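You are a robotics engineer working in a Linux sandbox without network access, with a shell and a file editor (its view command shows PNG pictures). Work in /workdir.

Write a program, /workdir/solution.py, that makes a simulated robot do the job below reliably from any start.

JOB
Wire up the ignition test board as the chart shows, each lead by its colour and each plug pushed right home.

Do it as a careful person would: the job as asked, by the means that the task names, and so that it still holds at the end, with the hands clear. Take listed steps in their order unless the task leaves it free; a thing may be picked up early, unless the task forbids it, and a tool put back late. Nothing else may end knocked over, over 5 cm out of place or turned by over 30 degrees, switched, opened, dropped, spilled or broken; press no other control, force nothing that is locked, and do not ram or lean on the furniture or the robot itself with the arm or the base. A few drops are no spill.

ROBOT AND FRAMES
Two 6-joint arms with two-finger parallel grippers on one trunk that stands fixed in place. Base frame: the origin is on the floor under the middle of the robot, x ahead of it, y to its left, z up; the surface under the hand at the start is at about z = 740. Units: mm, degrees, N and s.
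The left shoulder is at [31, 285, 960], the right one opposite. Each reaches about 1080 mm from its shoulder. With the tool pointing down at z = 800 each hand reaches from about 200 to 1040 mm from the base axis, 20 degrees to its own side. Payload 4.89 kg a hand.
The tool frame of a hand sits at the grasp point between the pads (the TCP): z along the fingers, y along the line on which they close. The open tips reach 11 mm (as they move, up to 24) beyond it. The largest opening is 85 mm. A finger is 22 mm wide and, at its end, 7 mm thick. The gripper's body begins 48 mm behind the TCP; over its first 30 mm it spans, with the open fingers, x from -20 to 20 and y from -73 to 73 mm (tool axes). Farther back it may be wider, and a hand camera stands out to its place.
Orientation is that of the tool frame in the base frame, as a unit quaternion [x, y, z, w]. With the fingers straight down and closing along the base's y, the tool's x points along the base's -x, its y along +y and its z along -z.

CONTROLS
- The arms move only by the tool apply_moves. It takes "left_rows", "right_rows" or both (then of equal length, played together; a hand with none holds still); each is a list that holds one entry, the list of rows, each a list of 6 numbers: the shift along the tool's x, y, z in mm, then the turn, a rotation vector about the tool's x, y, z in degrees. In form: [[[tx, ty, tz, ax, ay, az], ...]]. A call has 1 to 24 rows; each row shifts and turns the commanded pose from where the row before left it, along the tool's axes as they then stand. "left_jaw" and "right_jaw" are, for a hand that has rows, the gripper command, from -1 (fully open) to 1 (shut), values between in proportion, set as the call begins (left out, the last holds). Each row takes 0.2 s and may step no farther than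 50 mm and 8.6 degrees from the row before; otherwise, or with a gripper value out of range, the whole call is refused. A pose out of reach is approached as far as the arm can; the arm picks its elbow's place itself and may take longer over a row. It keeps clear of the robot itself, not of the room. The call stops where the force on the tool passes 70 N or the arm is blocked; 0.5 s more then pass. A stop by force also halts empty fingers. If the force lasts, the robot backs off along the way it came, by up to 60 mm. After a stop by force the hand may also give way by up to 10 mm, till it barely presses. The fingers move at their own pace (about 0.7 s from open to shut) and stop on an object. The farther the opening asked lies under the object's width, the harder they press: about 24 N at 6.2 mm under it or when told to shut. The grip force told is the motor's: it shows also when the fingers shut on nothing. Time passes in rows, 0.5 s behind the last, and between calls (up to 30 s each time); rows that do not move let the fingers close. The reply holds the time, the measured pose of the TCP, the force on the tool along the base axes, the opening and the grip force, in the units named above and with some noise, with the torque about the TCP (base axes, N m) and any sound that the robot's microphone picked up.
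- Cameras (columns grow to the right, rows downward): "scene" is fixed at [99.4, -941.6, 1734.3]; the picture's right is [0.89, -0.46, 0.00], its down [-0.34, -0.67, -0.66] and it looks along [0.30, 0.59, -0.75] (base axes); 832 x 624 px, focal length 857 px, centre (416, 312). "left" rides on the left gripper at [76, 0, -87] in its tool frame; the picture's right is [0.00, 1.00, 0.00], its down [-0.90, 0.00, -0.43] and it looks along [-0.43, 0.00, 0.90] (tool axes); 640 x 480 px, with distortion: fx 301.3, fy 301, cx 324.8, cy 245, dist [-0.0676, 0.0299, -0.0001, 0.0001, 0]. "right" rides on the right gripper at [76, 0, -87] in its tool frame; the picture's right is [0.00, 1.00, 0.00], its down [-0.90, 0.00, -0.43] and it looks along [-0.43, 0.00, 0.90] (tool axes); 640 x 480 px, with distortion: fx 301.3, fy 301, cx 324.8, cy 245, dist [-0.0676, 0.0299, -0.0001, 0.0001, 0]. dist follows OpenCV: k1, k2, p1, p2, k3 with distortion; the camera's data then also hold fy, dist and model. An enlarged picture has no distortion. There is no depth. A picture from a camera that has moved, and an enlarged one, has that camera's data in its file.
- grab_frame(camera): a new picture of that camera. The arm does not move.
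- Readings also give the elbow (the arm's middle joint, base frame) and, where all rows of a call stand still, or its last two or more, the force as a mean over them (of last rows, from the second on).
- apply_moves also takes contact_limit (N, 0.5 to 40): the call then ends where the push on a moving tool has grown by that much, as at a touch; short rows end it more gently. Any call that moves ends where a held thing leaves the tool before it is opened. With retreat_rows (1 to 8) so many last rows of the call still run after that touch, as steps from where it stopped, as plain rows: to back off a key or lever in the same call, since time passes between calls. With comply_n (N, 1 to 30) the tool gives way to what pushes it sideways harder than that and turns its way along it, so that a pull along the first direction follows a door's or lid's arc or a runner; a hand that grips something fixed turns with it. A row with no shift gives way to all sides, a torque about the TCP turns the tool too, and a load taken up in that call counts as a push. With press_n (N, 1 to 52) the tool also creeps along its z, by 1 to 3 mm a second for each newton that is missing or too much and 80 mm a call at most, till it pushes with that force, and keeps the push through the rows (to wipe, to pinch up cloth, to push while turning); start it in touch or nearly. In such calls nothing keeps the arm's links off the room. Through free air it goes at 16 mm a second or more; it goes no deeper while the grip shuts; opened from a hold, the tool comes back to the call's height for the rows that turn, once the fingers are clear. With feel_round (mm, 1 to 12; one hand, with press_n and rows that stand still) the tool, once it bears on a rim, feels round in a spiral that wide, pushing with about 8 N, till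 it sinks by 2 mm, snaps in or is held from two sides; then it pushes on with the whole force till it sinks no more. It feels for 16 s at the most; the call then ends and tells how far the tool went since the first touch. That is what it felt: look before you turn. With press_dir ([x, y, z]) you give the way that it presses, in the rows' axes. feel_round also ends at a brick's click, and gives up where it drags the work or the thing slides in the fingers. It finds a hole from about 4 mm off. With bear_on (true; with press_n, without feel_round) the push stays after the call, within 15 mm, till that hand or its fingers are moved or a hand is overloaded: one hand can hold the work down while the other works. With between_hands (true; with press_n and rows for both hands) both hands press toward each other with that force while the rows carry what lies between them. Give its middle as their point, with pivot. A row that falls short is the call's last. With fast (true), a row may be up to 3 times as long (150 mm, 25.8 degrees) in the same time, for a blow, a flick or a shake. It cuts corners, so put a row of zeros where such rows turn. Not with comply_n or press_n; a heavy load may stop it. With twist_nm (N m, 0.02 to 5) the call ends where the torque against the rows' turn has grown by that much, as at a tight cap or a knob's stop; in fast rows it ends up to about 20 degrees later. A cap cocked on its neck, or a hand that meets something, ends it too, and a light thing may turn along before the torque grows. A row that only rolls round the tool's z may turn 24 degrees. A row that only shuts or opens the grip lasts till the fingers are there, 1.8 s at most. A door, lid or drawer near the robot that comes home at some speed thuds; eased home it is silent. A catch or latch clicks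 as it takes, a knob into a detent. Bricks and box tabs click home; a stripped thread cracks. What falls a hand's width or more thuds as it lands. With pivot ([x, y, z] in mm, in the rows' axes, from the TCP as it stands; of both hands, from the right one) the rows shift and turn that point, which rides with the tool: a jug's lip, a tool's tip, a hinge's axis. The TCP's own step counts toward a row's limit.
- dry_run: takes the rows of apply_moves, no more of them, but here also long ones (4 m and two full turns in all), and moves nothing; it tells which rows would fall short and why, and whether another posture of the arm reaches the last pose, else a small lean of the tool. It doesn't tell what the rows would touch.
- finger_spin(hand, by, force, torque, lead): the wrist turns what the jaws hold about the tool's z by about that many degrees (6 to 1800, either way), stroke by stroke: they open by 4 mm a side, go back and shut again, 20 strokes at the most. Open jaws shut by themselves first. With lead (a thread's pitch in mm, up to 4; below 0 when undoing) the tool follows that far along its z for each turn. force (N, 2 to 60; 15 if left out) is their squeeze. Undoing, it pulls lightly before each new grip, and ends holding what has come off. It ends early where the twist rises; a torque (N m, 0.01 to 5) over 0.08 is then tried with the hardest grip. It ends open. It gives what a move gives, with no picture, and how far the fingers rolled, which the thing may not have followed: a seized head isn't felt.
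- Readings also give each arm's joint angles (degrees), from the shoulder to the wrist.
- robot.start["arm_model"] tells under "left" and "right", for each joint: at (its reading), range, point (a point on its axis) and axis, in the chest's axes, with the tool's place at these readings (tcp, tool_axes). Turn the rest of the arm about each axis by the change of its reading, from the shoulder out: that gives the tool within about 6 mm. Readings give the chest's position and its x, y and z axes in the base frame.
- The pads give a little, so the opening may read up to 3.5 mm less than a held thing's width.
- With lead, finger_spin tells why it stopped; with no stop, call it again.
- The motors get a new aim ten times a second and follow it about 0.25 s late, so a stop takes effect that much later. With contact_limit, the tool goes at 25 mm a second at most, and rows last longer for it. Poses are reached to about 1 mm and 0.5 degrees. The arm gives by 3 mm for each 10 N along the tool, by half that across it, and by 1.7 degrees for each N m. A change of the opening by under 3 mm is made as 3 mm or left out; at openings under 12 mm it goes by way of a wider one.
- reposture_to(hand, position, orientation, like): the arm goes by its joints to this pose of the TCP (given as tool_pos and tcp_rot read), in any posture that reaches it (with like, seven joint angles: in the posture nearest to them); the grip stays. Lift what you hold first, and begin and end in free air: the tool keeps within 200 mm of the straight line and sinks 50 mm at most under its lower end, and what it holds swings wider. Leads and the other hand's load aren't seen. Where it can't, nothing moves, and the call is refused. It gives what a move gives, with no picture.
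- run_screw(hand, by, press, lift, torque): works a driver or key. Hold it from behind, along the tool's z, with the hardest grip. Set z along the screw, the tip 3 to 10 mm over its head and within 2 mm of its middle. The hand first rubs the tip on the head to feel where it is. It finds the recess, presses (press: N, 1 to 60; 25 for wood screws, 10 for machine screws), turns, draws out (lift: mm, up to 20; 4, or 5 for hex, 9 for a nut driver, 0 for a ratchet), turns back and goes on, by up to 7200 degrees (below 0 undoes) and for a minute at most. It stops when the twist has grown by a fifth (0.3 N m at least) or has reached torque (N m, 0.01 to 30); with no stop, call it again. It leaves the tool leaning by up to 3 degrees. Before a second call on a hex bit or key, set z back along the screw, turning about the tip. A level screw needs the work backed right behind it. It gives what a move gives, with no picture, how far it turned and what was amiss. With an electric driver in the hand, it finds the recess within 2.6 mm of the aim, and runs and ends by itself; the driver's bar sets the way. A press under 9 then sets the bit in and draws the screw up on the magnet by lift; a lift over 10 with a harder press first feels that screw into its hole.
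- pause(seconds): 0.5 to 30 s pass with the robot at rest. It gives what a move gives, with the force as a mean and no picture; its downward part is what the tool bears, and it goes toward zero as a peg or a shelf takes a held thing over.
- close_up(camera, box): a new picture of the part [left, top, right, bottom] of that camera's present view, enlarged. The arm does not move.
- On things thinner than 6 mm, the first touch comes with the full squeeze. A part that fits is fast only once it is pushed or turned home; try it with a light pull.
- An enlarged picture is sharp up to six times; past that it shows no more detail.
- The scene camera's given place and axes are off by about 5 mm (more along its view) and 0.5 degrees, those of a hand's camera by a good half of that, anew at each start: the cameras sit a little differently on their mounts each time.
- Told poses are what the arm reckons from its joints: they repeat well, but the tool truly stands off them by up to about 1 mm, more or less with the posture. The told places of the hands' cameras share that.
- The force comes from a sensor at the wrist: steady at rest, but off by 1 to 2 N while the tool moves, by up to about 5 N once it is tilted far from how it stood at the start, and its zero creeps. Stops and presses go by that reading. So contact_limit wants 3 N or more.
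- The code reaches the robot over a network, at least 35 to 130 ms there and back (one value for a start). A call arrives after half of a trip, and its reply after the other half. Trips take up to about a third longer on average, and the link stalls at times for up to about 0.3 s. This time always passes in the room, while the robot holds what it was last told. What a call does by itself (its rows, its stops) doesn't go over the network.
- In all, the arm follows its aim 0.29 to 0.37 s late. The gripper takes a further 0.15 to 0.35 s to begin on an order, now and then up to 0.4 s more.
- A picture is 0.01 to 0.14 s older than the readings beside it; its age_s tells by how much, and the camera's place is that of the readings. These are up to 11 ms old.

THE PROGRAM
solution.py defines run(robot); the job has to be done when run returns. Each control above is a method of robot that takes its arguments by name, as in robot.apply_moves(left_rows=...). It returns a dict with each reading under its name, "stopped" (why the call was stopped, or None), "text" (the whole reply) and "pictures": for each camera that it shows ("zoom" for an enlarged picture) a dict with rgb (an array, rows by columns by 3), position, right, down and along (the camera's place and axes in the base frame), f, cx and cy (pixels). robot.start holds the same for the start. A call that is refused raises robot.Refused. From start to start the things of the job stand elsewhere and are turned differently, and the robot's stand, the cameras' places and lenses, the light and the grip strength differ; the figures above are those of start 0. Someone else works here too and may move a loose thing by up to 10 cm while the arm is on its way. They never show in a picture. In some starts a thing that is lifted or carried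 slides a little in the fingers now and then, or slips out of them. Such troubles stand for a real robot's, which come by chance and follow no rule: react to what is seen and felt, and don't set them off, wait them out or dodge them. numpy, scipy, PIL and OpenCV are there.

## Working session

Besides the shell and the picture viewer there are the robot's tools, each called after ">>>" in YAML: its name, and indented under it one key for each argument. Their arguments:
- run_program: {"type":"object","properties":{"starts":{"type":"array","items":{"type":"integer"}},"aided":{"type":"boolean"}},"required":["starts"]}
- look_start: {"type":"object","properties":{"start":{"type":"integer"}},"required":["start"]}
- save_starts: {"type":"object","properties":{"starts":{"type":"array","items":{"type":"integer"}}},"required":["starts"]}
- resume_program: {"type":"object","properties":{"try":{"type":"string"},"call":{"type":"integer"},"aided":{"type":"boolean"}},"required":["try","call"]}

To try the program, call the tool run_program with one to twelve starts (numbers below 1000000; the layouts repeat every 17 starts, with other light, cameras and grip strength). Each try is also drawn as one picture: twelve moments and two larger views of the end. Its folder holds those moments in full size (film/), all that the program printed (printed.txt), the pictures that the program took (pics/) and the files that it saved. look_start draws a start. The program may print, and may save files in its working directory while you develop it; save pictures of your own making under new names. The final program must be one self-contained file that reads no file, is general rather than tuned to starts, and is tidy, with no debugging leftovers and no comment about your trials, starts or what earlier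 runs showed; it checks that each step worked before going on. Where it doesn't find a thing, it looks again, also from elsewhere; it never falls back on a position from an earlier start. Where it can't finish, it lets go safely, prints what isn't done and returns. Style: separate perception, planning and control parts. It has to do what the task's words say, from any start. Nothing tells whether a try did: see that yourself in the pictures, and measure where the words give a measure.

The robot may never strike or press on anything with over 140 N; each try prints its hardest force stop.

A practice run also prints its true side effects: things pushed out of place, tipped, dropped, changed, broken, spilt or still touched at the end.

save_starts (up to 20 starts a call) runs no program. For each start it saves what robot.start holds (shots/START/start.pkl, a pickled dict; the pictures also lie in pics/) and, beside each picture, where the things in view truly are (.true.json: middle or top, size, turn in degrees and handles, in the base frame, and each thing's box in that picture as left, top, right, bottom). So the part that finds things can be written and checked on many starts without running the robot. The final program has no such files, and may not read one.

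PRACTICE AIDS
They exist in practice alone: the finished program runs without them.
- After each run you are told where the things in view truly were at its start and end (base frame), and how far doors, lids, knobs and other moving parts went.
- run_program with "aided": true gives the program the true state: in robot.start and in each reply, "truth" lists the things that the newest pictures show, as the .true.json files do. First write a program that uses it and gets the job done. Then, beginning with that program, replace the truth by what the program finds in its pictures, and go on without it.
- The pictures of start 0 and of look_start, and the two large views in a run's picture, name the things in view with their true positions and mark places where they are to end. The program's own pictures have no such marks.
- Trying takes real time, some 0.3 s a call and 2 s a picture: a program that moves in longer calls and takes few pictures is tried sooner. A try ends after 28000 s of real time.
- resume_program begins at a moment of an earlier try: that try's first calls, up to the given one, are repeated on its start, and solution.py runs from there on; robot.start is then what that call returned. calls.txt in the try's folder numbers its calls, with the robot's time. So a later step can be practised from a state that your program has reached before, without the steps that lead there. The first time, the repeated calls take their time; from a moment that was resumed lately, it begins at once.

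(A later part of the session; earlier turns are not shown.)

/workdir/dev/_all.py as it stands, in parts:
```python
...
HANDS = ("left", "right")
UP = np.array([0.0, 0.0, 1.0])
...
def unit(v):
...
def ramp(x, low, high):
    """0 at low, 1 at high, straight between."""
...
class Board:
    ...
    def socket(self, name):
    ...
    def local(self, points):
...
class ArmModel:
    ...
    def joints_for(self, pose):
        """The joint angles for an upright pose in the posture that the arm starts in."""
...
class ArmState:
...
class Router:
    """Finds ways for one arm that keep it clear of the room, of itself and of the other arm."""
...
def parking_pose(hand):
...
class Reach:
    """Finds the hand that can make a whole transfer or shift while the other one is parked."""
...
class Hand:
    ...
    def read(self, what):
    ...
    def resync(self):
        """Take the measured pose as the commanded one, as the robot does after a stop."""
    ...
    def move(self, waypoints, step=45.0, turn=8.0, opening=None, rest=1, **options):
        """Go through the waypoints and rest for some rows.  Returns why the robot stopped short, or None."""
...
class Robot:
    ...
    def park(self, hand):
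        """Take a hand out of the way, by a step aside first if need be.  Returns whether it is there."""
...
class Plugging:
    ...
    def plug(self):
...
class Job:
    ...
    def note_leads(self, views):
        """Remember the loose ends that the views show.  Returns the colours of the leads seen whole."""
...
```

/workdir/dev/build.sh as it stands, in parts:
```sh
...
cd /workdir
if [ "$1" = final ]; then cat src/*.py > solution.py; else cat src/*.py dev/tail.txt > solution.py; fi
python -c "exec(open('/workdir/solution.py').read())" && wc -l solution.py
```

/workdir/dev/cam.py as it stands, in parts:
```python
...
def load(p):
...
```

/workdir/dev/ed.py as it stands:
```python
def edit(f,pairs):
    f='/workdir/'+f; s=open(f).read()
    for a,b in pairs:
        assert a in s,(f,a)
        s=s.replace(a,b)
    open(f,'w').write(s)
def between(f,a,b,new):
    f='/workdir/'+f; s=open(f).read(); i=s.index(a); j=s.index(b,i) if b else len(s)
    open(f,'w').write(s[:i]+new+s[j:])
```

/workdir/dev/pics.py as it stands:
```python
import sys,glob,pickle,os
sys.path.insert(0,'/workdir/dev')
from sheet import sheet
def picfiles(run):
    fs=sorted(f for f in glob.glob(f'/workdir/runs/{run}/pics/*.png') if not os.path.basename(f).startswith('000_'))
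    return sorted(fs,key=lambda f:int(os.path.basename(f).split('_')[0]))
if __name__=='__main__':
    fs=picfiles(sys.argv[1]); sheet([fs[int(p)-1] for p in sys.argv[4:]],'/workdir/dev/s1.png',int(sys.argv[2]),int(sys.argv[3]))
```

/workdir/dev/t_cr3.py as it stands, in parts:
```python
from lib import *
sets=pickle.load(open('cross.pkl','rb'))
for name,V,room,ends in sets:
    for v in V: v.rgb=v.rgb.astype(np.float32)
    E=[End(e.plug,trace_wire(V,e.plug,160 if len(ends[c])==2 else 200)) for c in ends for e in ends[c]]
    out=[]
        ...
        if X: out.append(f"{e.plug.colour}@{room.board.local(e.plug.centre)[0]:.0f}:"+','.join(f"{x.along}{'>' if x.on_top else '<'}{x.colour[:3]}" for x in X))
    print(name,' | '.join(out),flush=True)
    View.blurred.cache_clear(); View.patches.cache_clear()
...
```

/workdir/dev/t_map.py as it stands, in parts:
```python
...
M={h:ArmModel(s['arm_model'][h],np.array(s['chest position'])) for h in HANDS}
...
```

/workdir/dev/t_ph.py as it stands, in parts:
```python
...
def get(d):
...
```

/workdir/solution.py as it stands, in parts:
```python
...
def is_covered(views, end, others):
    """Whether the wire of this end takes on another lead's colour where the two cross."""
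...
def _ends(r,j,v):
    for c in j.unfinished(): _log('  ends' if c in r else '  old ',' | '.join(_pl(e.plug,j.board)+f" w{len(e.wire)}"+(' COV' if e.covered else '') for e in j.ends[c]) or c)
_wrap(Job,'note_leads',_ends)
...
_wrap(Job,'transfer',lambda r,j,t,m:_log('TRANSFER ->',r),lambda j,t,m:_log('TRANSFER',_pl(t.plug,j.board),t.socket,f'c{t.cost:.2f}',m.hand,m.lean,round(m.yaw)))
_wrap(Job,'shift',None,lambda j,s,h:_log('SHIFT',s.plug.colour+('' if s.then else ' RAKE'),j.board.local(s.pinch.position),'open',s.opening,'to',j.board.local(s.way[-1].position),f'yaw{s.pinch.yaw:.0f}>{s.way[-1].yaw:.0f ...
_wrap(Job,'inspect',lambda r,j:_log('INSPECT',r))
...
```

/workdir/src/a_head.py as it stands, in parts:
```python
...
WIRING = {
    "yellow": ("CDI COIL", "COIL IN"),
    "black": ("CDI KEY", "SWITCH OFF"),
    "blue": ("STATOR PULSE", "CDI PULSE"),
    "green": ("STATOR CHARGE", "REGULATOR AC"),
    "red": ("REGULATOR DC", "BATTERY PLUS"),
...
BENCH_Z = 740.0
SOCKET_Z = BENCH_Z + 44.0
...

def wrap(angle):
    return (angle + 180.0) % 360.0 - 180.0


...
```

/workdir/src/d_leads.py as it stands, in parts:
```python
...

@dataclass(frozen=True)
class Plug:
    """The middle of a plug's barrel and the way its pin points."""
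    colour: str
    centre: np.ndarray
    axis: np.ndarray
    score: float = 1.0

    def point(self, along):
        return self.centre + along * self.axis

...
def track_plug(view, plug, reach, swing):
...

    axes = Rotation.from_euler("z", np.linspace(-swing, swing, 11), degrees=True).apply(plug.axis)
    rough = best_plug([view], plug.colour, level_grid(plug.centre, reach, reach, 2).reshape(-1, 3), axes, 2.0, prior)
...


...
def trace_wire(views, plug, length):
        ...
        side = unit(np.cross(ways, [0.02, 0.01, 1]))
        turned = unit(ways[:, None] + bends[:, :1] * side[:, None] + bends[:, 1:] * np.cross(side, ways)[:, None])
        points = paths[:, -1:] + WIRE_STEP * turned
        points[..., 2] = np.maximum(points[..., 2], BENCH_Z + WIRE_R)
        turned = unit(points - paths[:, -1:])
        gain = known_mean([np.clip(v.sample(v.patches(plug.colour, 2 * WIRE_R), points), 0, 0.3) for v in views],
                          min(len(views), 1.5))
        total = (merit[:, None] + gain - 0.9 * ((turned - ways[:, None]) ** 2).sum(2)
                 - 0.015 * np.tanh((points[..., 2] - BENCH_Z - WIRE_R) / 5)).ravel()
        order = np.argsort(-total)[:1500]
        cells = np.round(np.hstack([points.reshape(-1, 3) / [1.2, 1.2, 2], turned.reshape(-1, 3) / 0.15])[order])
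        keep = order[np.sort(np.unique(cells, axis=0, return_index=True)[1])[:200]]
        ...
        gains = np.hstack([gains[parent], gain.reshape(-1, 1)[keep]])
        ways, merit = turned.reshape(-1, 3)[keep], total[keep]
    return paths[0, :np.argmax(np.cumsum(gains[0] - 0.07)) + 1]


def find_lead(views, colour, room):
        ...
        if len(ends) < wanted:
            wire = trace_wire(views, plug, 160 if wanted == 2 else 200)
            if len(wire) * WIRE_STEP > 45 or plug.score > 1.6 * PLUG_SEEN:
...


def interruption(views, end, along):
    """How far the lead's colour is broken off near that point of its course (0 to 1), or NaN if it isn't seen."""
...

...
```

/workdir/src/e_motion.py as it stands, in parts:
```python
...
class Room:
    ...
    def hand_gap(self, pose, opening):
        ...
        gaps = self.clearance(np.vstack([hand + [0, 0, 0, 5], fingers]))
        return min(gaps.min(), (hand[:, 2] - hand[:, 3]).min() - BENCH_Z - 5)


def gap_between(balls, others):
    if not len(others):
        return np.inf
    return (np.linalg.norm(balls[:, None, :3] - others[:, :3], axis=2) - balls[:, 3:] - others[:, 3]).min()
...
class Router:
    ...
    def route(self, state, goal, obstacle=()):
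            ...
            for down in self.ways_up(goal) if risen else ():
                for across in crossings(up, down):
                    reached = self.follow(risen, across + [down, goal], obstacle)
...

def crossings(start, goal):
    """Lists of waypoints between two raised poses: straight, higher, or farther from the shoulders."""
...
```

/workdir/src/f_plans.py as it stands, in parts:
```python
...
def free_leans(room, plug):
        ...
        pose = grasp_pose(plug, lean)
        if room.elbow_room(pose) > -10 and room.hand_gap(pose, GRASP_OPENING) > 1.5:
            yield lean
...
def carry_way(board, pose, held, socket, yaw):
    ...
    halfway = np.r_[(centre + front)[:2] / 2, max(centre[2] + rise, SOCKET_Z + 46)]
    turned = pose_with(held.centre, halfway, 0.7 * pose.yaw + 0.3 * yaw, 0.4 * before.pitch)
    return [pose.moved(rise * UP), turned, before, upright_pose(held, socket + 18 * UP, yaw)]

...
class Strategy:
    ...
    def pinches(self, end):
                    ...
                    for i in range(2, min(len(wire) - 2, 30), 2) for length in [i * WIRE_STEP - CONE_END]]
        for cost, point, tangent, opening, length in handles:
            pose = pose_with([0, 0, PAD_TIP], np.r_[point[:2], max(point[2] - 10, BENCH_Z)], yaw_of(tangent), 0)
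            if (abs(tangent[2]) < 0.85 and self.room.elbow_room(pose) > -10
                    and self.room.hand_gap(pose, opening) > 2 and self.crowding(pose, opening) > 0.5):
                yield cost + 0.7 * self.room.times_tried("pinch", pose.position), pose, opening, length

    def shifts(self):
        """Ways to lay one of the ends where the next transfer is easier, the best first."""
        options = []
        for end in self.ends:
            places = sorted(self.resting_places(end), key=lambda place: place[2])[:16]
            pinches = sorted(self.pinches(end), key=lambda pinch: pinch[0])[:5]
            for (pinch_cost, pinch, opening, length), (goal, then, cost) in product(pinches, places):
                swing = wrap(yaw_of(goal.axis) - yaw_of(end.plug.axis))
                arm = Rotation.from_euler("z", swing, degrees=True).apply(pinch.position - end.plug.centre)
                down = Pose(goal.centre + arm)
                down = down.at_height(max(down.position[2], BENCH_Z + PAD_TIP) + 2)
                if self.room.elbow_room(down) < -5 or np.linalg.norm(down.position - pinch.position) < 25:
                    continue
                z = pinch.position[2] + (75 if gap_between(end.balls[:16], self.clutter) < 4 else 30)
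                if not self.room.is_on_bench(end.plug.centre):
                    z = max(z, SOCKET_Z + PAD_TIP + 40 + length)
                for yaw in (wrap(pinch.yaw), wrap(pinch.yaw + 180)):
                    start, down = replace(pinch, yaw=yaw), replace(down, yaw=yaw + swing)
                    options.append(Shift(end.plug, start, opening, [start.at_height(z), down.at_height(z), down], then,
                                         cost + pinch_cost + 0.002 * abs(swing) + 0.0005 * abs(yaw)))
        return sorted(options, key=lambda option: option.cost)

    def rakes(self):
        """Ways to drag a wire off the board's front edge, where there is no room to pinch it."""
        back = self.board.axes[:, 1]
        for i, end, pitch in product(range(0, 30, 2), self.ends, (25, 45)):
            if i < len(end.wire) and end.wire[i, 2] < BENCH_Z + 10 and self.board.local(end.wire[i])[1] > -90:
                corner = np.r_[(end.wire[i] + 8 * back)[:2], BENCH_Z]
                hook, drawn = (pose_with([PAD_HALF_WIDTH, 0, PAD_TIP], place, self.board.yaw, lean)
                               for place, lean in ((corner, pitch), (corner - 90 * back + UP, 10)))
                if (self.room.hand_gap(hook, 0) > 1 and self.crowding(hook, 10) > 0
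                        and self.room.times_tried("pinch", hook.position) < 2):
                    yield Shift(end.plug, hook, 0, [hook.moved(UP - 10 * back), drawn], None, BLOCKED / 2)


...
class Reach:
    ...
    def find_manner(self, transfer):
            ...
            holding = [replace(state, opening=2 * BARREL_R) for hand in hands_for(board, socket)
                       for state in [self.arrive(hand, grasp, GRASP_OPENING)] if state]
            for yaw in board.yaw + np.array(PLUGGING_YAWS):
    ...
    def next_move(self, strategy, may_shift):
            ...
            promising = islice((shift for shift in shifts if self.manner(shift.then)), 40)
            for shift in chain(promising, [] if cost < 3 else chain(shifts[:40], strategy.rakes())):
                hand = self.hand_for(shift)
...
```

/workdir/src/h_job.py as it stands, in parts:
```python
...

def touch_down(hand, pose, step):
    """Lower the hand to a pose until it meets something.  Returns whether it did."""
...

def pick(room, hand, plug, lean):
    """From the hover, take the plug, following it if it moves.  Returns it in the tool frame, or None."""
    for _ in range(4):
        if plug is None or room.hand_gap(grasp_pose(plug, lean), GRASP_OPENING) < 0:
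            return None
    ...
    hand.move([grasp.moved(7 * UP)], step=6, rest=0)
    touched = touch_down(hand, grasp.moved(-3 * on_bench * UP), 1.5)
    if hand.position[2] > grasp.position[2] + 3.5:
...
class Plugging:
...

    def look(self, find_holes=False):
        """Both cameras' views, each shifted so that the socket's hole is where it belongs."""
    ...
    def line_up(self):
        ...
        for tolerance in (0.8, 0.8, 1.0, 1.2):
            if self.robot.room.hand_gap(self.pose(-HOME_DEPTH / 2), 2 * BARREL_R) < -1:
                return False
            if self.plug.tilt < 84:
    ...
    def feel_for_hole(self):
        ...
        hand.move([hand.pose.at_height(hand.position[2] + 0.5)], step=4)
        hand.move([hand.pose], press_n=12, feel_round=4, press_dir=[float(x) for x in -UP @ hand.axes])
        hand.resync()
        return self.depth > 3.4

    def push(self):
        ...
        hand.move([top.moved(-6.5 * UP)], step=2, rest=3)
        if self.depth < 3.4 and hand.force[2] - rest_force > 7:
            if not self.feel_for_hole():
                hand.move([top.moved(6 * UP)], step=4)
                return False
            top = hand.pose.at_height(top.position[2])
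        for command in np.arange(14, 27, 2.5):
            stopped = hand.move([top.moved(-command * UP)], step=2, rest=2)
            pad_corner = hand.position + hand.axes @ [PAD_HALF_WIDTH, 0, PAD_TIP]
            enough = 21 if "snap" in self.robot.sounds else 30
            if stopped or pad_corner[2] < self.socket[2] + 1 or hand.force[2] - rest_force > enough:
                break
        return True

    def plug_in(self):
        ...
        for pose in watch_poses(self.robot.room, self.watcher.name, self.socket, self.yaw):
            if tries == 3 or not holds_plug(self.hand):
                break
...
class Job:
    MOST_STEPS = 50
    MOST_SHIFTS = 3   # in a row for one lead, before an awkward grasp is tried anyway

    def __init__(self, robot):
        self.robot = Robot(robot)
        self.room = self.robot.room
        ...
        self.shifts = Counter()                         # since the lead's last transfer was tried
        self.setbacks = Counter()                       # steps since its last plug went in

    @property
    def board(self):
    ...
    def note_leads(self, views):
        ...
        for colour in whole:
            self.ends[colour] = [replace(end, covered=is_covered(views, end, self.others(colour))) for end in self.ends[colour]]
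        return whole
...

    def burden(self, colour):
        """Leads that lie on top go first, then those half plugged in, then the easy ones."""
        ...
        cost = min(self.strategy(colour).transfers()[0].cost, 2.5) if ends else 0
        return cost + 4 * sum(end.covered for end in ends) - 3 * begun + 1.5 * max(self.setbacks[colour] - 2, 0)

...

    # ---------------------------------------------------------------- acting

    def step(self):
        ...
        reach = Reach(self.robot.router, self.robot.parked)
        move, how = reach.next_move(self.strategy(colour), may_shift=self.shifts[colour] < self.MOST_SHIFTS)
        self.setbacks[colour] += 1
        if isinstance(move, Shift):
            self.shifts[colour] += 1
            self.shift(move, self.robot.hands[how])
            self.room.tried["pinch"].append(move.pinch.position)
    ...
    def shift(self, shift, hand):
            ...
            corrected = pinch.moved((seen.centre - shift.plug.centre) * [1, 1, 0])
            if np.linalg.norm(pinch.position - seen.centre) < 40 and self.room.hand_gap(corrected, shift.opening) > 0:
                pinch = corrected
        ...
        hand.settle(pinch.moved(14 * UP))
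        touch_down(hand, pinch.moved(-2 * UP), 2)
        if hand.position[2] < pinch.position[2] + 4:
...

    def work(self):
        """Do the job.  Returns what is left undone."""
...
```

View /workdir/dev/s1.png

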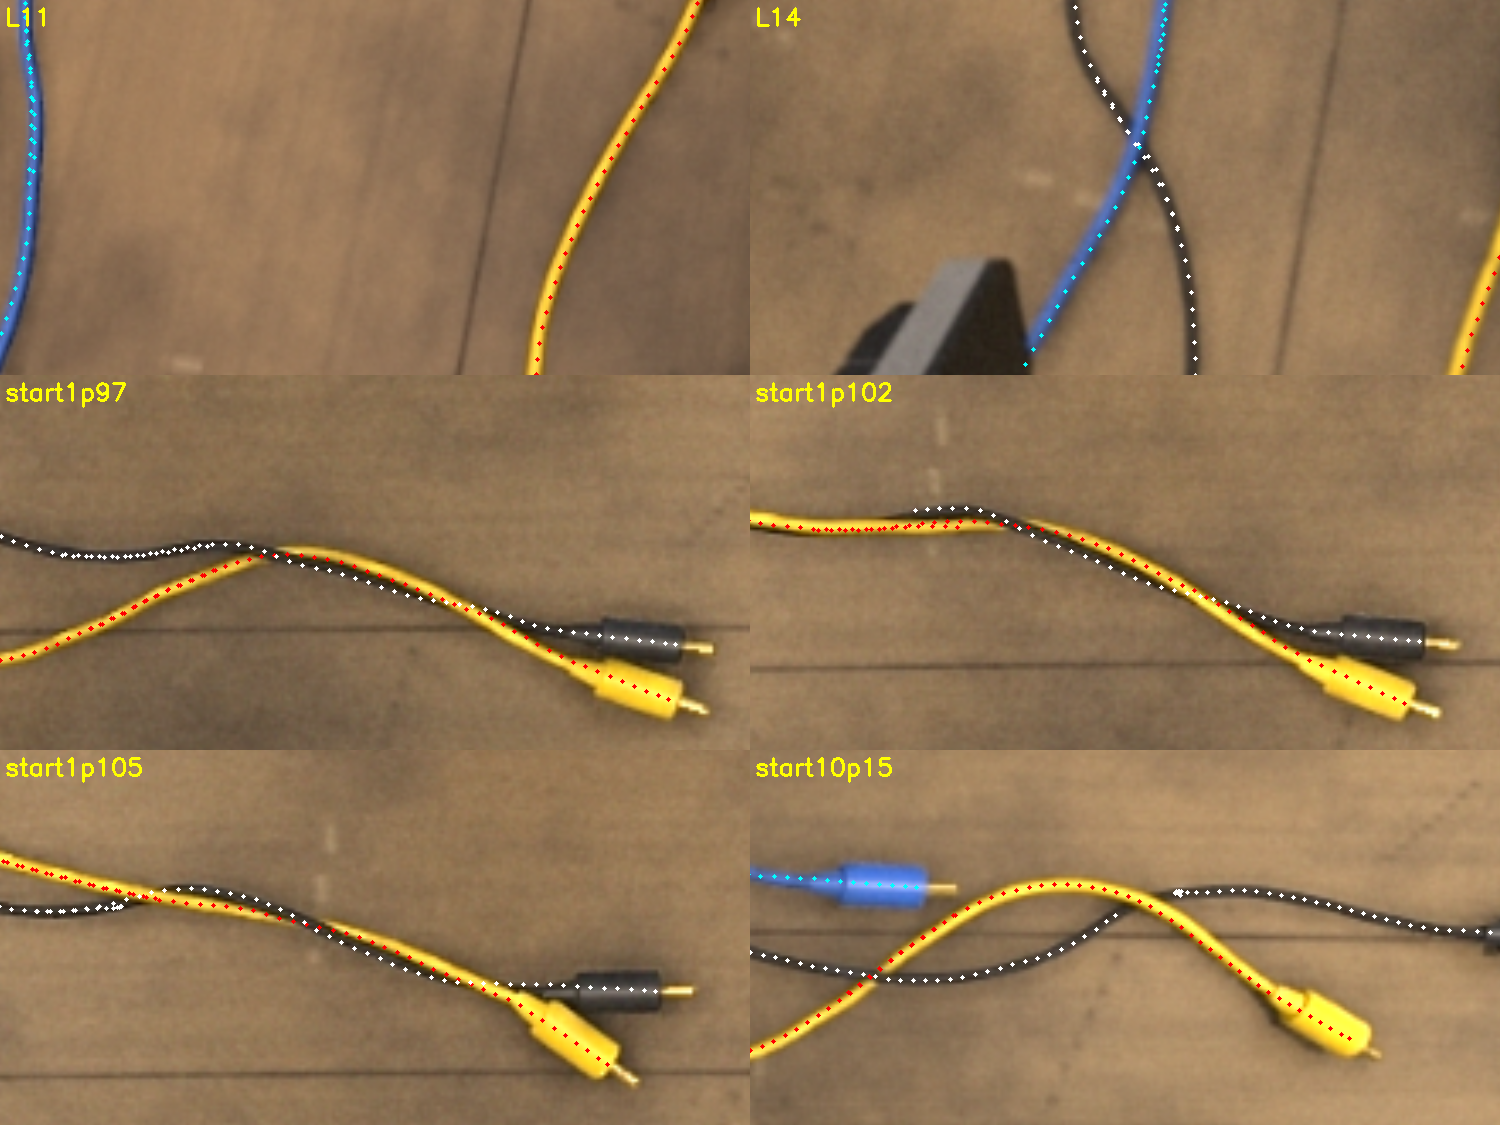

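```bash
cd /workdir/dev && cat > /tmp/e3.py <<'E'
import sys; sys.path.insert(0,'/workdir/dev')
from ed import *
between('src/d_leads.py','def interruption(',None,'''def interruption(views, end, along, crossed):
    """How far a lead takes on the crossed lead's colour near that point of its course (0 to 1), or NaN if unseen."""
    def shade(view, wire):
        values = view.sample(view.rgb, wire)
        values = values[np.isfinite(values[:, 0])]
        return np.median(values, axis=0) if len(values) > 3 else np.full(3, np.nan)

    stretch = np.arange(max(along - 9, 0), min(along + 10, len(end.course)))
    leeway = ramp(stretch, 24, 40)[:, None] * unit(np.cross(np.gradient(end.course, axis=0)[stretch], UP))
    band = end.course[stretch] + np.multiply.outer(np.linspace(-1.5, 1.5, 7), leeway)
    changes = []
    for view in views:
        own = shade(view, end.wire)
        towards = shade(view, crossed.wire) - own
        changes.append(((view.sample(view.rgb, band) - own) @ towards / (towards @ towards + 1)).min(0).max())
    changes = list(filter(np.isfinite, changes))
    return np.median(changes) if changes else np.nan


def find_crossings(views, end, others):
    """Where this end crosses other leads.  The one that takes on the other's colour there lies under."""
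    crossings = []
    for crossed in others:
        distances = np.linalg.norm(end.course[:, None, :2] - crossed.course[:, :2], axis=2)
        nearest = distances.argmin(1)
        side = np.cross(np.gradient(crossed.course, axis=0)[nearest], end.course - crossed.course[nearest])[:, 2]
        for along in np.nonzero((side[:-1] * side[1:] < 0) & (distances.min(1)[:-1] < 1.5))[0]:
            own, theirs = interruption(views, end, along, crossed), interruption(views, crossed, nearest[along], end)
            known = any(c.colour == crossed.plug.colour and abs(c.along - along) < 15 for c in crossings)
            DBG.append((end.plug.colour[:3],int(along),crossed.plug.colour[:3],round(float(own),2),round(float(theirs),2)))
            if abs(own - theirs) > 0.15 and not known:
                crossings.append(Crossing(int(along), crossed.plug.colour, bool(own < theirs)))
    return tuple(sorted(crossings, key=lambda crossing: crossing.along))

''')
edit('src/d_leads.py',[("160 if wanted == 2 else 200","200")])
edit('dev/t_cr3.py',[("160 if len(ends[c])==2 else 200","200"),("    out=[]\n","    out=[]; DBG.clear()\n"),("from lib import *","from lib import *\nimport lib; DBG=lib.DBG=[]"),("flush=True)","flush=True); print('      ',' '.join(f'{a}{b}{c}:{d}/{e}' for a,b,c,d,e in DBG if a>c))")])
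E
python /tmp/e3.py; (python t_cr3.py 2>&1 | cut -c1-260)
```

```text
L1 yellow@-87:112>bla,161<bla | yellow@218:178<bla,226>bla | black@161:117>yel,166<yel,178<blu | blue@-25:36>bla
       yel112bla:-0.47/1.03 yel161bla:0.91/-0.0 yel178bla:0.94/-0.0 yel226bla:-0.39/0.86 blu37bla:-0.04/-0.04 blu36bla:-0.09/0.77
L2 black@-68:111>blu | black@234:223>blu | blue@176:164<bla | blue@-122:174<bla
       blu164bla:0.92/0.07 blu164bla:0.87/0.1 blu174bla:0.91/0.07 blu174bla:0.88/0.09
L5 yellow@251:145<bla | yellow@-55:191<bla | black@182:93>yel | green@295:217>red | green@597:120>red | red@629:157<gre | red@331:179<gre
       yel145bla:0.93/0.05 yel191bla:0.92/0.05 red157gre:0.85/0.07 red157gre:0.86/0.03 red179gre:0.87/0.06 red179gre:0.92/0.03
L6 yellow@350:108<blu | yellow@333:93<blu,150>blu,204>blu | blue@287:42>yel,104<yel,158<yel | blue@9:182<yel
       yel108blu:0.24/-0.03 yel93blu:0.95/-0.03 yel150blu:-0.13/0.94 yel204blu:0.01/0.91 yel204blu:0.01/0.94
L9 green@340:224>red | green@646:114>red | red@684:187<gre | red@387:164<gre
       red187gre:0.46/0.09 red187gre:0.47/0.02 red164gre:0.85/0.06 red164gre:0.89/-0.03
L11 
       
L13 yellow@353:93<blu | black@207:87>blu | blue@265:2>yel,144<bla | blue@-23:194<bla
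       yel93blu:1.06/0.22 blu144bla:0.85/0.08 blu194bla:0.86/0.08
L14 black@247:168<blu | black@-48:168<blu | blue@-91:208>bla | blue@211:128>bla
       blu208bla:0.01/0.87 blu209bla:0.03/0.85 blu128bla:0.06/0.85 blu127bla:0.05/0.82
L16 yellow@-33:148<bla | yellow@264:188<bla | black@165:87>yel
       yel148bla:0.98/0.01 yel188bla:0.95/0.0
start1p15 yellow@219:174<bla | black@158:112>yel
       yel174bla:0.92/0.0
start1p94 yellow@219:168<bla,217>bla | yellow@-87:119>bla,167<bla | black@163:111>yel,161<yel | black@-142:178<yel,227>yel
       yel168bla:0.92/-0.04 yel217bla:-0.14/0.87 yel168bla:0.9/0.01 yel216bla:-0.16/0.8 yel119bla:-0.08/0.75 yel167bla:0.95/-0.03 yel120bla:-0.08/0.67 yel167bla:0.94/0.01
start1p97 yellow@218:207<bla | yellow@-78:73>bla,128<bla | black@221:213>yel | black@-79:70<yel,124>yel
       yel207bla:0.9/-0.02 yel207bla:0.93/-0.03 yel128bla:0.91/-0.02 yel73bla:-0.1/0.79 yel127bla:0.94/-0.03
start1p102 yellow@271:207<bla | yellow@-12:67>bla,127<bla | black@-16:65<yel,128>yel
       yel99bla:-0.17/-0.03 yel207bla:0.95/-0.03 yel67bla:-0.3/0.8 yel127bla:0.97/-0.03
start1p105 yellow@329:191>bla | yellow@40:49>bla,98<bla,147>bla | black@323:182<yel | black@28:57<yel,107>yel,160<yel
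       yel191bla:-0.11/0.61 yel188bla:-0.09/0.68 yel147bla:-0.25/0.75 yel49bla:-0.3/0.85 yel98bla:0.92/-0.02 yel150bla:-0.25/0.84
start1p182 yellow@443:222>bla | yellow@232:39>bla,79<bla,114>bla | black@245:47<yel,92>yel,126<yel
       yel222bla:-0.03/0.74 yel39bla:-0.14/0.82 yel79bla:0.89/-0.02 yel114bla:-0.11/0.77
start1p238 yellow@116:44>bla,73<bla | black@130:36<yel,69>yel
       yel44bla:-0.17/1.11 yel73bla:0.89/0.03
start10p15 yellow@-75:82>bla,175<bla | yellow@208:160<bla,230>bla | black@-141:196<yel | black@162:106>yel,196<yel | green@595:73>red | red@468:83<gre
       yel82bla:-0.36/1.0 yel175bla:0.93/0.02 yel230bla:-0.24/0.23 yel160bla:0.96/0.02 red83gre:0.88/0.06
start10p50 yellow@207:169<bla | black@162:118>yel | green@598:75>red | red@468:83<gre
       yel169bla:0.95/-0.02 red83gre:0.89/0.07
start10p100 yellow@208:168<bla | black@162:115>yel
       yel168bla:0.94/0.05
start12p65 yellow@343:171<bla | yellow@35:166<bla | black@261:42>blu,100>yel | blue@233:9<bla
       yel171bla:0.88/0.02 yel166bla:0.87/0.03 blu9bla:0.95/0.14
```

```bash
cd /workdir/dev && cat > /tmp/e4.py <<'E'
import sys; sys.path.insert(0,'/workdir/dev')
from ed import *
between('src/d_leads.py','@dataclass(frozen=True)\nclass Crossing:','@dataclass(frozen=True)\nclass End:','''@dataclass(frozen=True)
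class Crossing:
    """Where a lead passes over or under the lead of that colour."""
    along: int     # mm from the front of the barrel
    colour: str
    on_top: bool
    side: float    # 1 if, towards the plug, the other lead goes on to the left; else -1


''')
between('src/d_leads.py','def find_crossings(',None,'''def find_crossings(views, end, others):
    """Where this end crosses other leads.  The one that takes on the other's colour there lies under."""
    crossings = []
    for crossed in others:
        distances = np.linalg.norm(end.course[:, None, :2] - crossed.course[:, :2], axis=2)
        nearest = distances.argmin(1)
        own_way, their_way = np.gradient(end.course, axis=0), np.gradient(crossed.course, axis=0)[nearest]
        aside = np.cross(their_way, end.course - crossed.course[nearest])[:, 2]
        for i in np.nonzero((aside[:-1] * aside[1:] < 0) & (distances.min(1)[:-1] < 1.5))[0]:
            lead = interruption(views, crossed, nearest[i], end) - interruption(views, end, i, crossed)
            if abs(lead) > 0.35 and not any(c.colour == crossed.plug.colour and abs(c.along - i) < 15 for c in crossings):
                side = np.sign(np.cross(own_way[i], their_way[i])[2] * (own_way[i] @ their_way[i]))
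                crossings.append(Crossing(int(i), crossed.plug.colour, bool(lead > 0), side))
    return tuple(sorted(crossings, key=lambda crossing: crossing.along))

'''.replace('lead = ','verdict = ').replace('abs(lead)','abs(verdict)').replace('bool(lead','bool(verdict'))
edit('src/a_head.py',[('''def wrap(angle):''','''def turned(v, yaw):
    return Rotation.from_euler("z", yaw, degrees=True).apply(v)


def wrap(angle):''')])
edit('src/d_leads.py',[('Rotation.from_euler("z", np.linspace(-swing, swing, 11), degrees=True).apply(plug.axis)','turned(plug.axis, np.linspace(-swing, swing, 11))'),
 ('turned = unit(ways','onward = unit(ways'),('WIRE_STEP * turned','WIRE_STEP * onward'),('turned = unit(points','onward = unit(points'),('((turned - ways','((onward - ways'),('turned.reshape(-1, 3) / 0.15','onward.reshape(-1, 3) / 0.15'),('ways, merit = turned.','ways, merit = onward.')])
edit('src/e_motion.py',[('''def gap_between(''','''def gap_between(''',),
('''        return min(gaps.min(), (hand[:, 2] - hand[:, 3]).min() - BENCH_Z - 5)
''','''        return min(gaps.min(), (hand[:, 2] - hand[:, 3]).min() - BENCH_Z - 5)

    def gripping_gap(self, pose, opening):
        """The same for a hand that is lowered by feel, so that its fingertips may meet a top."""
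        return self.hand_gap(pose.moved(2 * UP), opening)
'''),('def crossings(start, goal):','def ways_across(start, goal):'),('in crossings(up, down)','in ways_across(up, down)')])
edit('src/f_plans.py',[('room.hand_gap(pose, GRASP_OPENING) > 1.5','room.gripping_gap(pose, GRASP_OPENING) > 2'),
 ('turned = pose_with(held.centre','midway = pose_with(held.centre'),('[pose.moved(rise * UP), turned, before','[pose.moved(rise * UP), midway, before')])
between('src/f_plans.py','        for cost, point, tangent, opening, length in handles:','    def rakes(self):','''        for cost, point, tangent, opening, length in handles:
            for depth in (10, 5, 2) if abs(tangent[2]) < 0.85 else ():
                pose = pose_with([0, 0, PAD_TIP], np.r_[point[:2], max(point[2] - depth, BENCH_Z)], yaw_of(tangent), 0)
                if self.room.elbow_room(pose) > -10 and self.room.gripping_gap(pose, opening) > 2:
                    yield (cost + 0.03 * (10 - depth) + 1.5 * ramp(self.crowding(pose, opening), 1, -0.5)
                           + 0.7 * self.room.times_tried("pinch", pose.position)), pose, opening, length
                    break

    def shifts_to(self, end, places, within=np.inf):
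        """Ways to take an end to each of the places, holding it within so many mm of its plug."""
        pinches = sorted((pinch for pinch in self.pinches(end) if pinch[3] < within), key=lambda pinch: pinch[0])
        lift = 75 if end.crossings or gap_between(end.balls[:16], self.clutter) < 4 else 30
        for (pinch_cost, pinch, opening, length), (goal, then, cost) in product(pinches[:5], places):
            swing = wrap(yaw_of(goal.axis) - yaw_of(end.plug.axis))
            down = Pose(goal.centre + turned(pinch.position - end.plug.centre, swing))
            down = down.at_height(max(down.position[2], BENCH_Z + PAD_TIP) + 3)
            if self.room.elbow_room(down) < -5 or np.linalg.norm(down.position - pinch.position) < 25:
                continue
            z = pinch.position[2] + lift
            if not self.room.is_on_bench(end.plug.centre):
                z = max(pinch.position[2] + 30, SOCKET_Z + PAD_TIP + 55 + length)
            for yaw in (wrap(pinch.yaw), wrap(pinch.yaw + 180)):
                start, down = replace(pinch, yaw=yaw), replace(down, yaw=yaw + swing)
                yield Shift(end.plug, start, opening, [start.at_height(z), down.at_height(z), down], then,
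                            cost + pinch_cost + 0.002 * abs(swing) + 0.0005 * abs(yaw))

    def shifts(self):
        """Ways to lay one of the ends where the next transfer is easier, the best first."""
        options = [shift for end in self.ends
                   for shift in self.shifts_to(end, sorted(self.resting_places(end), key=lambda place: place[2])[:16])]
        return sorted(options, key=lambda option: option.cost)

    def places_beside(self, end, points):
        """Places for a plug that undo its lead's first crossing; the points are those of the lead that it lies on."""
        first = end.crossings[0]
        pivot = end.course[min(first.along + 55, len(end.course) - 1)]
        arm, spokes = (end.plug.centre - pivot) * [1, 1, 0], (points - pivot) * [1, 1, 0]
        lengths = np.linalg.norm(spokes, axis=1)
        beyond = spokes[(lengths > 45) & (lengths < np.linalg.norm(arm) + 25) & (spokes @ arm > 0)]
        past = max([first.side * wrap(yaw_of(spoke) - yaw_of(arm)) for spoke in beyond] + [0])
        for margin, stretch in product((20, 30, 40, 55), (0.95, 0.8)):
            out = turned(arm, first.side * (past + margin))
            place = np.r_[(pivot + stretch * out)[:2], BENCH_Z + BARREL_R]
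            along, back, _ = self.board.local(place)
            if -170 < along < 775 and BENCH_FRONT + 45 < back < -70:
                crowded = ramp(gap_between(np.r_[place, BARREL_R][None], self.clutter), 50, 15)
                yield Plug(self.colour, place, unit(out)), None, crowded + 0.005 * abs(margin - 40) + 0.95 - stretch

    def uncrossings(self, tangle):
        """Ways to lift an end off one of the leads in the tangle (their ends by colour) and lay it beside that."""
        for end in self.ends:
            if end.crossings and end.crossings[0].on_top and tangle.get(end.crossings[0].colour):
                points = np.vstack([under.balls[:, :3] for under in tangle[end.crossings[0].colour]])
                yield from self.shifts_to(end, list(self.places_beside(end, points)), max(end.crossings[0].along - 25, 1))

''')
between('src/f_plans.py','            for shift in chain(promising','\n\n\n' ,'''            found = self.first_possible(chain(promising, [] if cost < 3 else chain(shifts[:40], strategy.rakes())))
            if found:
                return found
        return transfer, transfer and self.manner(transfer)

    def first_possible(self, shifts):
        """The first of the shifts that a hand can make, with that hand; or None."""
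        for shift in shifts:
            for hand in hands_for(self.room.board, shift.pinch.position):
                if self.go_on(self.arrive(hand, shift.pinch.moved(2 * UP), shift.opening), shift.way):
                    return shift, hand
        return None''')
edit('src/f_plans.py',[('for state in [self.arrive(hand, grasp, GRASP_OPENING)] if state]','for state in [self.arrive(hand, grasp.moved(2 * UP), GRASP_OPENING)] if state]')])

between('src/h_job.py','def touch_down(','def pick(','''def touch_down(hand, pose, beyond):
    """Lower the hand to a pose and so far beyond, the last of the way slowly.  Returns whether it met something."""
    for _ in range(2):
        touched = hand.move([pose.moved(2 * UP)], step=1.5, rest=0, contact_limit=4)
        if hand.position[2] < pose.position[2] + 5:
            return bool(hand.move([pose.moved(-beyond * UP)], step=0.6, contact_limit=4))
    return bool(touched)


''')
edit('src/h_job.py',[('room.hand_gap(grasp_pose(plug, lean), GRASP_OPENING) < 0','room.gripping_gap(grasp_pose(plug, lean), GRASP_OPENING) < 0'),
 ('touch_down(hand, grasp.moved(-3 * on_bench * UP), 1.5)','touch_down(hand, grasp, 3 * on_bench)'),
 ('touch_down(hand, pinch.moved(-2 * UP), 2)','touch_down(hand, pinch, 2)'),
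 ('self.room.hand_gap(corrected, shift.opening) > 0','self.room.gripping_gap(corrected, shift.opening) > 0'),
 ('''    def look(self, find_holes=False):''','''    def fits(self):
        """Whether there is room for the hand as it would have to lean."""
        return self.robot.room.hand_gap(self.pose(-HOME_DEPTH / 2), 2 * BARREL_R) > -1

    def look(self, find_holes=False):'''),
 ('''            if self.robot.room.hand_gap(self.pose(-HOME_DEPTH / 2), 2 * BARREL_R) < -1:
''','''            if not self.fits():
'''),
 ('if tries == 3 or not holds_plug(self.hand):','if tries == 3 or not holds_plug(self.hand) or not self.fits():'),
 ('''        hand.move([hand.pose], press_n=12, feel_round=4, press_dir=[float(x) for x in -UP @ hand.axes])
        hand.resync()
        return self.depth > 3.4
''','''        ending = hand.move([hand.pose], press_n=12, feel_round=4, press_dir=[float(x) for x in -UP @ hand.axes])
        hand.resync()
        return "sank" in (ending or "") and self.depth > 3.4

    def stands_in_hole(self):
        """Ease off and look whether the plug is upright with its pin in the socket."""
        self.hand.move([self.hand.pose.at_height(self.hand.position[2])], step=3)
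        return (self.measure(self.look(), 9, 32) and self.plug.tilt > 80 and self.depth > 3
                and np.linalg.norm((self.plug.point(PIN_TIP) - self.socket)[:2]) < 3)
'''),
 ('''        if self.depth < 3.4 and hand.force[2] - rest_force > 7:
            if not self.feel_for_hole():
                hand.move([top.moved(6 * UP)], step=4)
                return False
            top = hand.pose.at_height(top.position[2])
        for command in np.arange(14, 27, 2.5):
            stopped = hand.move([top.moved(-command * UP)], step=2, rest=2)
            pad_corner = hand.position + hand.axes @ [PAD_HALF_WIDTH, 0, PAD_TIP]
            enough = 21 if "snap" in self.robot.sounds else 30
            if stopped or pad_corner[2] < self.socket[2] + 1 or hand.force[2] - rest_force > enough:
                break
        return True
''','''        on_rim = self.depth < 3.4 and hand.force[2] - rest_force > 7
        if not on_rim or self.feel_for_hole():
            top = hand.pose.at_height(top.position[2])
            for command in np.arange(14, 27, 2.5):
                stopped = hand.move([top.moved(-command * UP)], step=2, rest=2)
                pad_corner = hand.position + hand.axes @ [PAD_HALF_WIDTH, 0, PAD_TIP]
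                enough = 21 if "snap" in self.robot.sounds else 30
                if stopped or pad_corner[2] < self.socket[2] + 1 or hand.force[2] - rest_force > enough:
                    break
            if "snap" in self.robot.sounds or self.stands_in_hole():
                return True
        hand.move([top.moved(12 * UP)], step=4)
        return False
'''),
 ('''    MOST_SHIFTS = 3   # in a row for one lead, before an awkward grasp is tried anyway
''','''    MOST_SHIFTS = 3   # in a row for one lead, before an awkward grasp is tried anyway
    MOST_UNCROSSINGS = 6
    MOST_IDLE = 8     # steps in a row in which nothing could be tried
'''),
 ('''# steps since its last plug went in
''','''# steps since its last plug went in
        self.steps = self.uncrossings = self.idle = 0
'''),
 ('''replace(end, covered=is_covered(views, end, self.others(colour))) for end in self.ends[colour]]''','''replace(end, crossings=find_crossings(views, end, self.others(colour)))
                                 for end in self.ends[colour]]'''),
 ('''    def burden(self, colour):''','''    def covers(self, colour):
        """The loose leads that lie on this one."""
        return {c.colour for end in self.ends[colour] for c in end.crossings if not c.on_top} & set(self.unfinished())

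    def burden(self, colour):'''),
 ('4 * sum(end.covered for end in ends)','4 * len(self.covers(colour))'),
 ('''    # ---------------------------------------------------------------- acting
''','''    def uncrossing(self, colour, reach):
        """If even this lead lies under another, they are twisted together: a shift that parts them, or None."""
        tangle = {name: self.ends[name] for name in sorted(self.covers(colour) | {colour})}
        if len(tangle) == 1 or self.uncrossings == self.MOST_UNCROSSINGS:
            return None
        options = [shift for name in tangle for shift in self.strategy(name).uncrossings(tangle)]
        found = reach.first_possible(sorted(options, key=lambda option: option.cost)[:60])
        self.uncrossings += bool(found)
        return found

    # ---------------------------------------------------------------- acting
'''),
 ('''        move, how = reach.next_move(self.strategy(colour), may_shift=self.shifts[colour] < self.MOST_SHIFTS)
        self.setbacks[colour] += 1
        if isinstance(move, Shift):
            self.shifts[colour] += 1
''','''        move, how = (self.uncrossing(colour, reach)
                     or reach.next_move(self.strategy(colour), may_shift=self.shifts[colour] < self.MOST_SHIFTS))
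        self.steps += 1
        self.idle = 0 if move else self.idle + 1
        self.setbacks[colour] += 1 if move else 2
        if isinstance(move, Shift):
            self.shifts[colour] += move.then is not None
'''),
])
between('src/h_job.py','    def work(self):',None,'''    def may_go_on(self):
        return bool(self.unfinished()) and self.steps < self.MOST_STEPS and self.idle < self.MOST_IDLE

    def missing(self):
        return [f"no {colour} plug in {name}" for colour in WIRING for name in self.room.empty_sockets(colour)]

    def work(self):
        """Do the job.  Returns what is left undone."""
        if not self.find_board():
            return ["the board wasn't found, so no lead is plugged in"]
        faults = []
        while self.may_go_on():
            self.step()
            if "pop" in self.robot.sounds or not self.may_go_on():
                faults = self.inspect()
        return self.missing() + [f"the plug in {name} wasn't seen to be home" for name in faults]

    def stand_back(self):
        """Set down what is still held, and take both hands away."""
        for hand in self.robot.hands.values():
            if hand.read("grip_force") > 8:
                hand.move([hand.pose.at_height(BENCH_Z + PAD_TIP + 3)], step=1.5, contact_limit=4)
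                rise(hand, GRASP_OPENING)
        for hand in list(self.robot.hands.values()) * 2:
            self.robot.park(hand)


def run(robot):
    job = Job(robot)
    try:
        undone = job.work()
    except robot.Refused as refusal:
        undone = job.missing() + [f"the robot refused a call ({refusal})"]
    job.stand_back()
    print("Not done: " + "; ".join(undone) if undone else "All five leads are plugged in as the chart shows.")
''')
edit('dev/tail.txt',[("(' COV' if e.covered else '')","''.join(f\" {x.along}{'>' if x.on_top else '<'}{x.colour[:3]}\" for x in e.crossings)"),("('' if s.then else ' RAKE')","('' if s.then else ' UNX' if s.opening else ' RAKE')")])
E
python /tmp/e4.py && cd /workdir && dev/build.sh && sed -n '/def next_move/,$p' src/f_plans.py; grep -n "covered\|Rotation.from_euler" src/*.py; cat dev/t_map.py | head -20
```

```text
2043 solution.py
    def next_move(self, strategy, may_shift):
        """The best transfer that can be made; or, if that promises trouble, a shift.  Returns it with its manner or hand."""
        transfer = next((option for option in strategy.transfers() if option.cost < BLOCKED and self.manner(option)), None)
        cost = transfer.cost if transfer else BLOCKED
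        if cost > 1.1 and (may_shift or not transfer):
            shifts = [shift for shift in strategy.shifts() if shift.cost < cost]
            promising = islice((shift for shift in shifts if self.manner(shift.then)), 40)
            found = self.first_possible(chain(promising, [] if cost < 3 else chain(shifts[:40], strategy.rakes())))
            if found:
                return found
        return transfer, transfer and self.manner(transfer)

    def first_possible(self, shifts):
        """The first of the shifts that a hand can make, with that hand; or None."""
        for shift in shifts:
            for hand in hands_for(self.room.board, shift.pinch.position):
                if self.go_on(self.arrive(hand, shift.pinch.moved(2 * UP), shift.opening), shift.way):
                    return shift, hand
        return None


src/a_head.py:68:    return Rotation.from_euler("z", yaw, degrees=True).apply(v)
from lib import *
rec=pickle.load(open('../runs/010_start2/rec.pkl','rb')); s=rec[0][2]
M={h:ArmModel(s['arm_model'][h],np.array(s['chest position'])) for h in HANDS}
def setup(origin):
    room=Room(np.array([m.points[0] for m in M.values()])); room.board=Board(np.array(origin+(784.,)),0.); R=Router(M,room)
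    park={h:R.follow(ArmState(h,Pose(M[h].tcp),M[h].rest,26),[parking_pose(h)]) for h in HANDS}
    return room,R,park
if __name__=='__main__':
  room,R,park=setup((480,300))
  p=Plug('red',np.array([400,0,746.]),heading(90)); g=grasp_pose(p,45); held=p.into_frame(g.position,g.axes)
  for name in ('COIL IN','CDI COIL','CDI KEY','REGULATOR DC','BATTERY PLUS'):
    sock=room.board.socket(name); room.plugged={n:'x' for n in SOCKETS if n!=name}
    for h in HANDS:
        out=[]
        for yaw in (-75,-60,-45,-30,-15,0,15,30,45,60,75):
            top=upright_pose(held,sock+18*UP,yaw); bef=top.moved(-45*heading(yaw)); ob=R.body(park[other(h)])
            r=R.route(replace(park[h],opening=12),bef,ob); st=r and R.follow(r[1],[top,top.moved(-27*UP)],ob)
            if not st: out.append(f'{yaw}:-'); continue
            w=[bool(R.route(park[other(h)],q,R.body(st))) for q in watch_poses(room,other(h),sock,yaw)]
            out.append(f'{yaw}:e{st.joints[2]:.0f}w{sum(w)}/{len(w)}')
```

```bash
cd /workdir/dev && cat > t_unx.py <<'E'
from t_ph import *
from pics import picfiles
sets=[s[:3] for s in pickle.load(open('cross.pkl','rb')) if s[0] in ('L1','L6','start10p15','start1p94','start1p97','start1p105','start1p182','start1p238')]
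d=dict([d for d in D if d['run']=='011_start1'][0]); fs=picfiles('012_start1')
d['plugged']={'REGULATOR DC': 'red', 'BATTERY PLUS': 'red', 'CDI PULSE': 'blue', 'STATOR PULSE': 'blue', 'STATOR CHARGE': 'green', 'REGULATOR AC': 'green','CDI KEY':'black','CDI COIL':'yellow'}
d['files']=fs[98:101]; sets.append(('012p101',)+get(d))
class FakeRobot: pass
for name,V,room in sets:
    for v in V: v.rgb=v.rgb.astype(np.float32)
    t=time.process_time()
    j=Job.__new__(Job); j.room=room; j.ends={c:[] for c in WIRING}; j.uncrossings=0; j.setbacks=Counter()
    R=Router(M,room); park={h:ArmState(h,parking_pose(h),M[h].joints_for(parking_pose(h)),26) for h in HANDS}
    j.note_leads(V); t1=time.process_time()
    if name=='L1': room.plugged={'CDI PULSE':'blue','STATOR PULSE':'blue'}
    print('==',name,{c:j.covers(c) for c in j.unfinished() if j.covers(c)})
    for c in j.unfinished():
        if j.covers(c) or name[0]=='0':
            reach=Reach(R,park); j.uncrossings=0
            s,h=j.uncrossing(c,reach) or (reach.next_move(j.strategy(c),True) if name[0]=='0' else (None,None))
            if isinstance(s,Shift): print('  ',c,'->',s.plug.colour,room.board.local(s.plug.centre).round(),'pinch',room.board.local(s.pinch.position).round(),s.opening,'to',room.board.local(s.way[-1].position).round(),f'yaw {s.pinch.yaw:.0f}>{s.way[-1].yaw:.0f} cost {s.cost:.2f}',h)
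            else: print('  ',c,s,h)
    print('   t %.1f %.1f'%(t1-t,time.process_time()-t1))
    View.blurred.cache_clear(); View.patches.cache_clear()
    for v in V: v.__dict__.pop('classes',None); v.rgb=None
E
python t_unx.py 2>&1 | cut -c1-220
```

```text
== L1 {'yellow': {'black'}, 'black': {'yellow'}}
   yellow -> yellow [-87. -86. -38.] pinch [-46. -93. -20.] 16 to [  -4. -149.  -17.] yaw 72>109 cost 0.89 left
   black -> yellow [-87. -86. -38.] pinch [-46. -93. -20.] 16 to [  -4. -149.  -17.] yaw 72>109 cost 0.89 left
   t 7.9 0.1
== L6 {'yellow': {'blue'}, 'blue': {'yellow'}}
   yellow -> blue [ 287. -117.  -37.] pinch [ 306. -100.  -21.] 13 to [ 305. -218.  -18.] yaw -49>-121 cost 0.42 right
   blue -> blue [ 287. -117.  -37.] pinch [ 306. -100.  -21.] 13 to [ 305. -218.  -18.] yaw -49>-121 cost 0.42 right
   t 7.9 0.1
== start1p94 {'yellow': {'black'}, 'black': {'yellow'}}
   yellow None None
   black None None
   t 1.5 0.0
== start1p97 {'yellow': {'black'}, 'black': {'yellow'}}
   yellow None None
   black None None
   t 1.5 0.0
== start1p105 {'yellow': {'black'}, 'black': {'yellow'}}
   yellow -> yellow [ 329. -229.  -37.] pinch [ 352. -240.  -20.] 13 to [345. -86. -17.] yaw 64>108 cost 0.47 right
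   black -> yellow [ 329. -229.  -37.] pinch [ 352. -240.  -20.] 13 to [345. -86. -17.] yaw 64>108 cost 0.47 right
   t 1.5 0.1
== start1p182 {'yellow': {'black'}, 'black': {'yellow'}}
   yellow -> yellow [ 443. -194.  -37.] pinch [ 443. -194.  -20.] 25 to [467. -98. -17.] yaw 30>86 cost 0.18 right
   black -> yellow [ 443. -194.  -37.] pinch [ 443. -194.  -20.] 25 to [467. -98. -17.] yaw 30>86 cost 0.18 right
   t 1.3 0.1
== start1p238 {'yellow': {'black'}, 'black': {'yellow'}}
   yellow None None
   black None None
   t 1.2 0.0
== start10p15 {'yellow': {'black'}, 'black': {'yellow'}}
   yellow None None
   black None None
   t 3.3 0.0
== 012p101 {}
   yellow -> yellow [243.  -1.   7.] pinch [243.  -1.  26.] 25 to [ 213. -158.  -16.] yaw -23>39 cost 0.62 left
   black None None
   t 1.1 0.2
```

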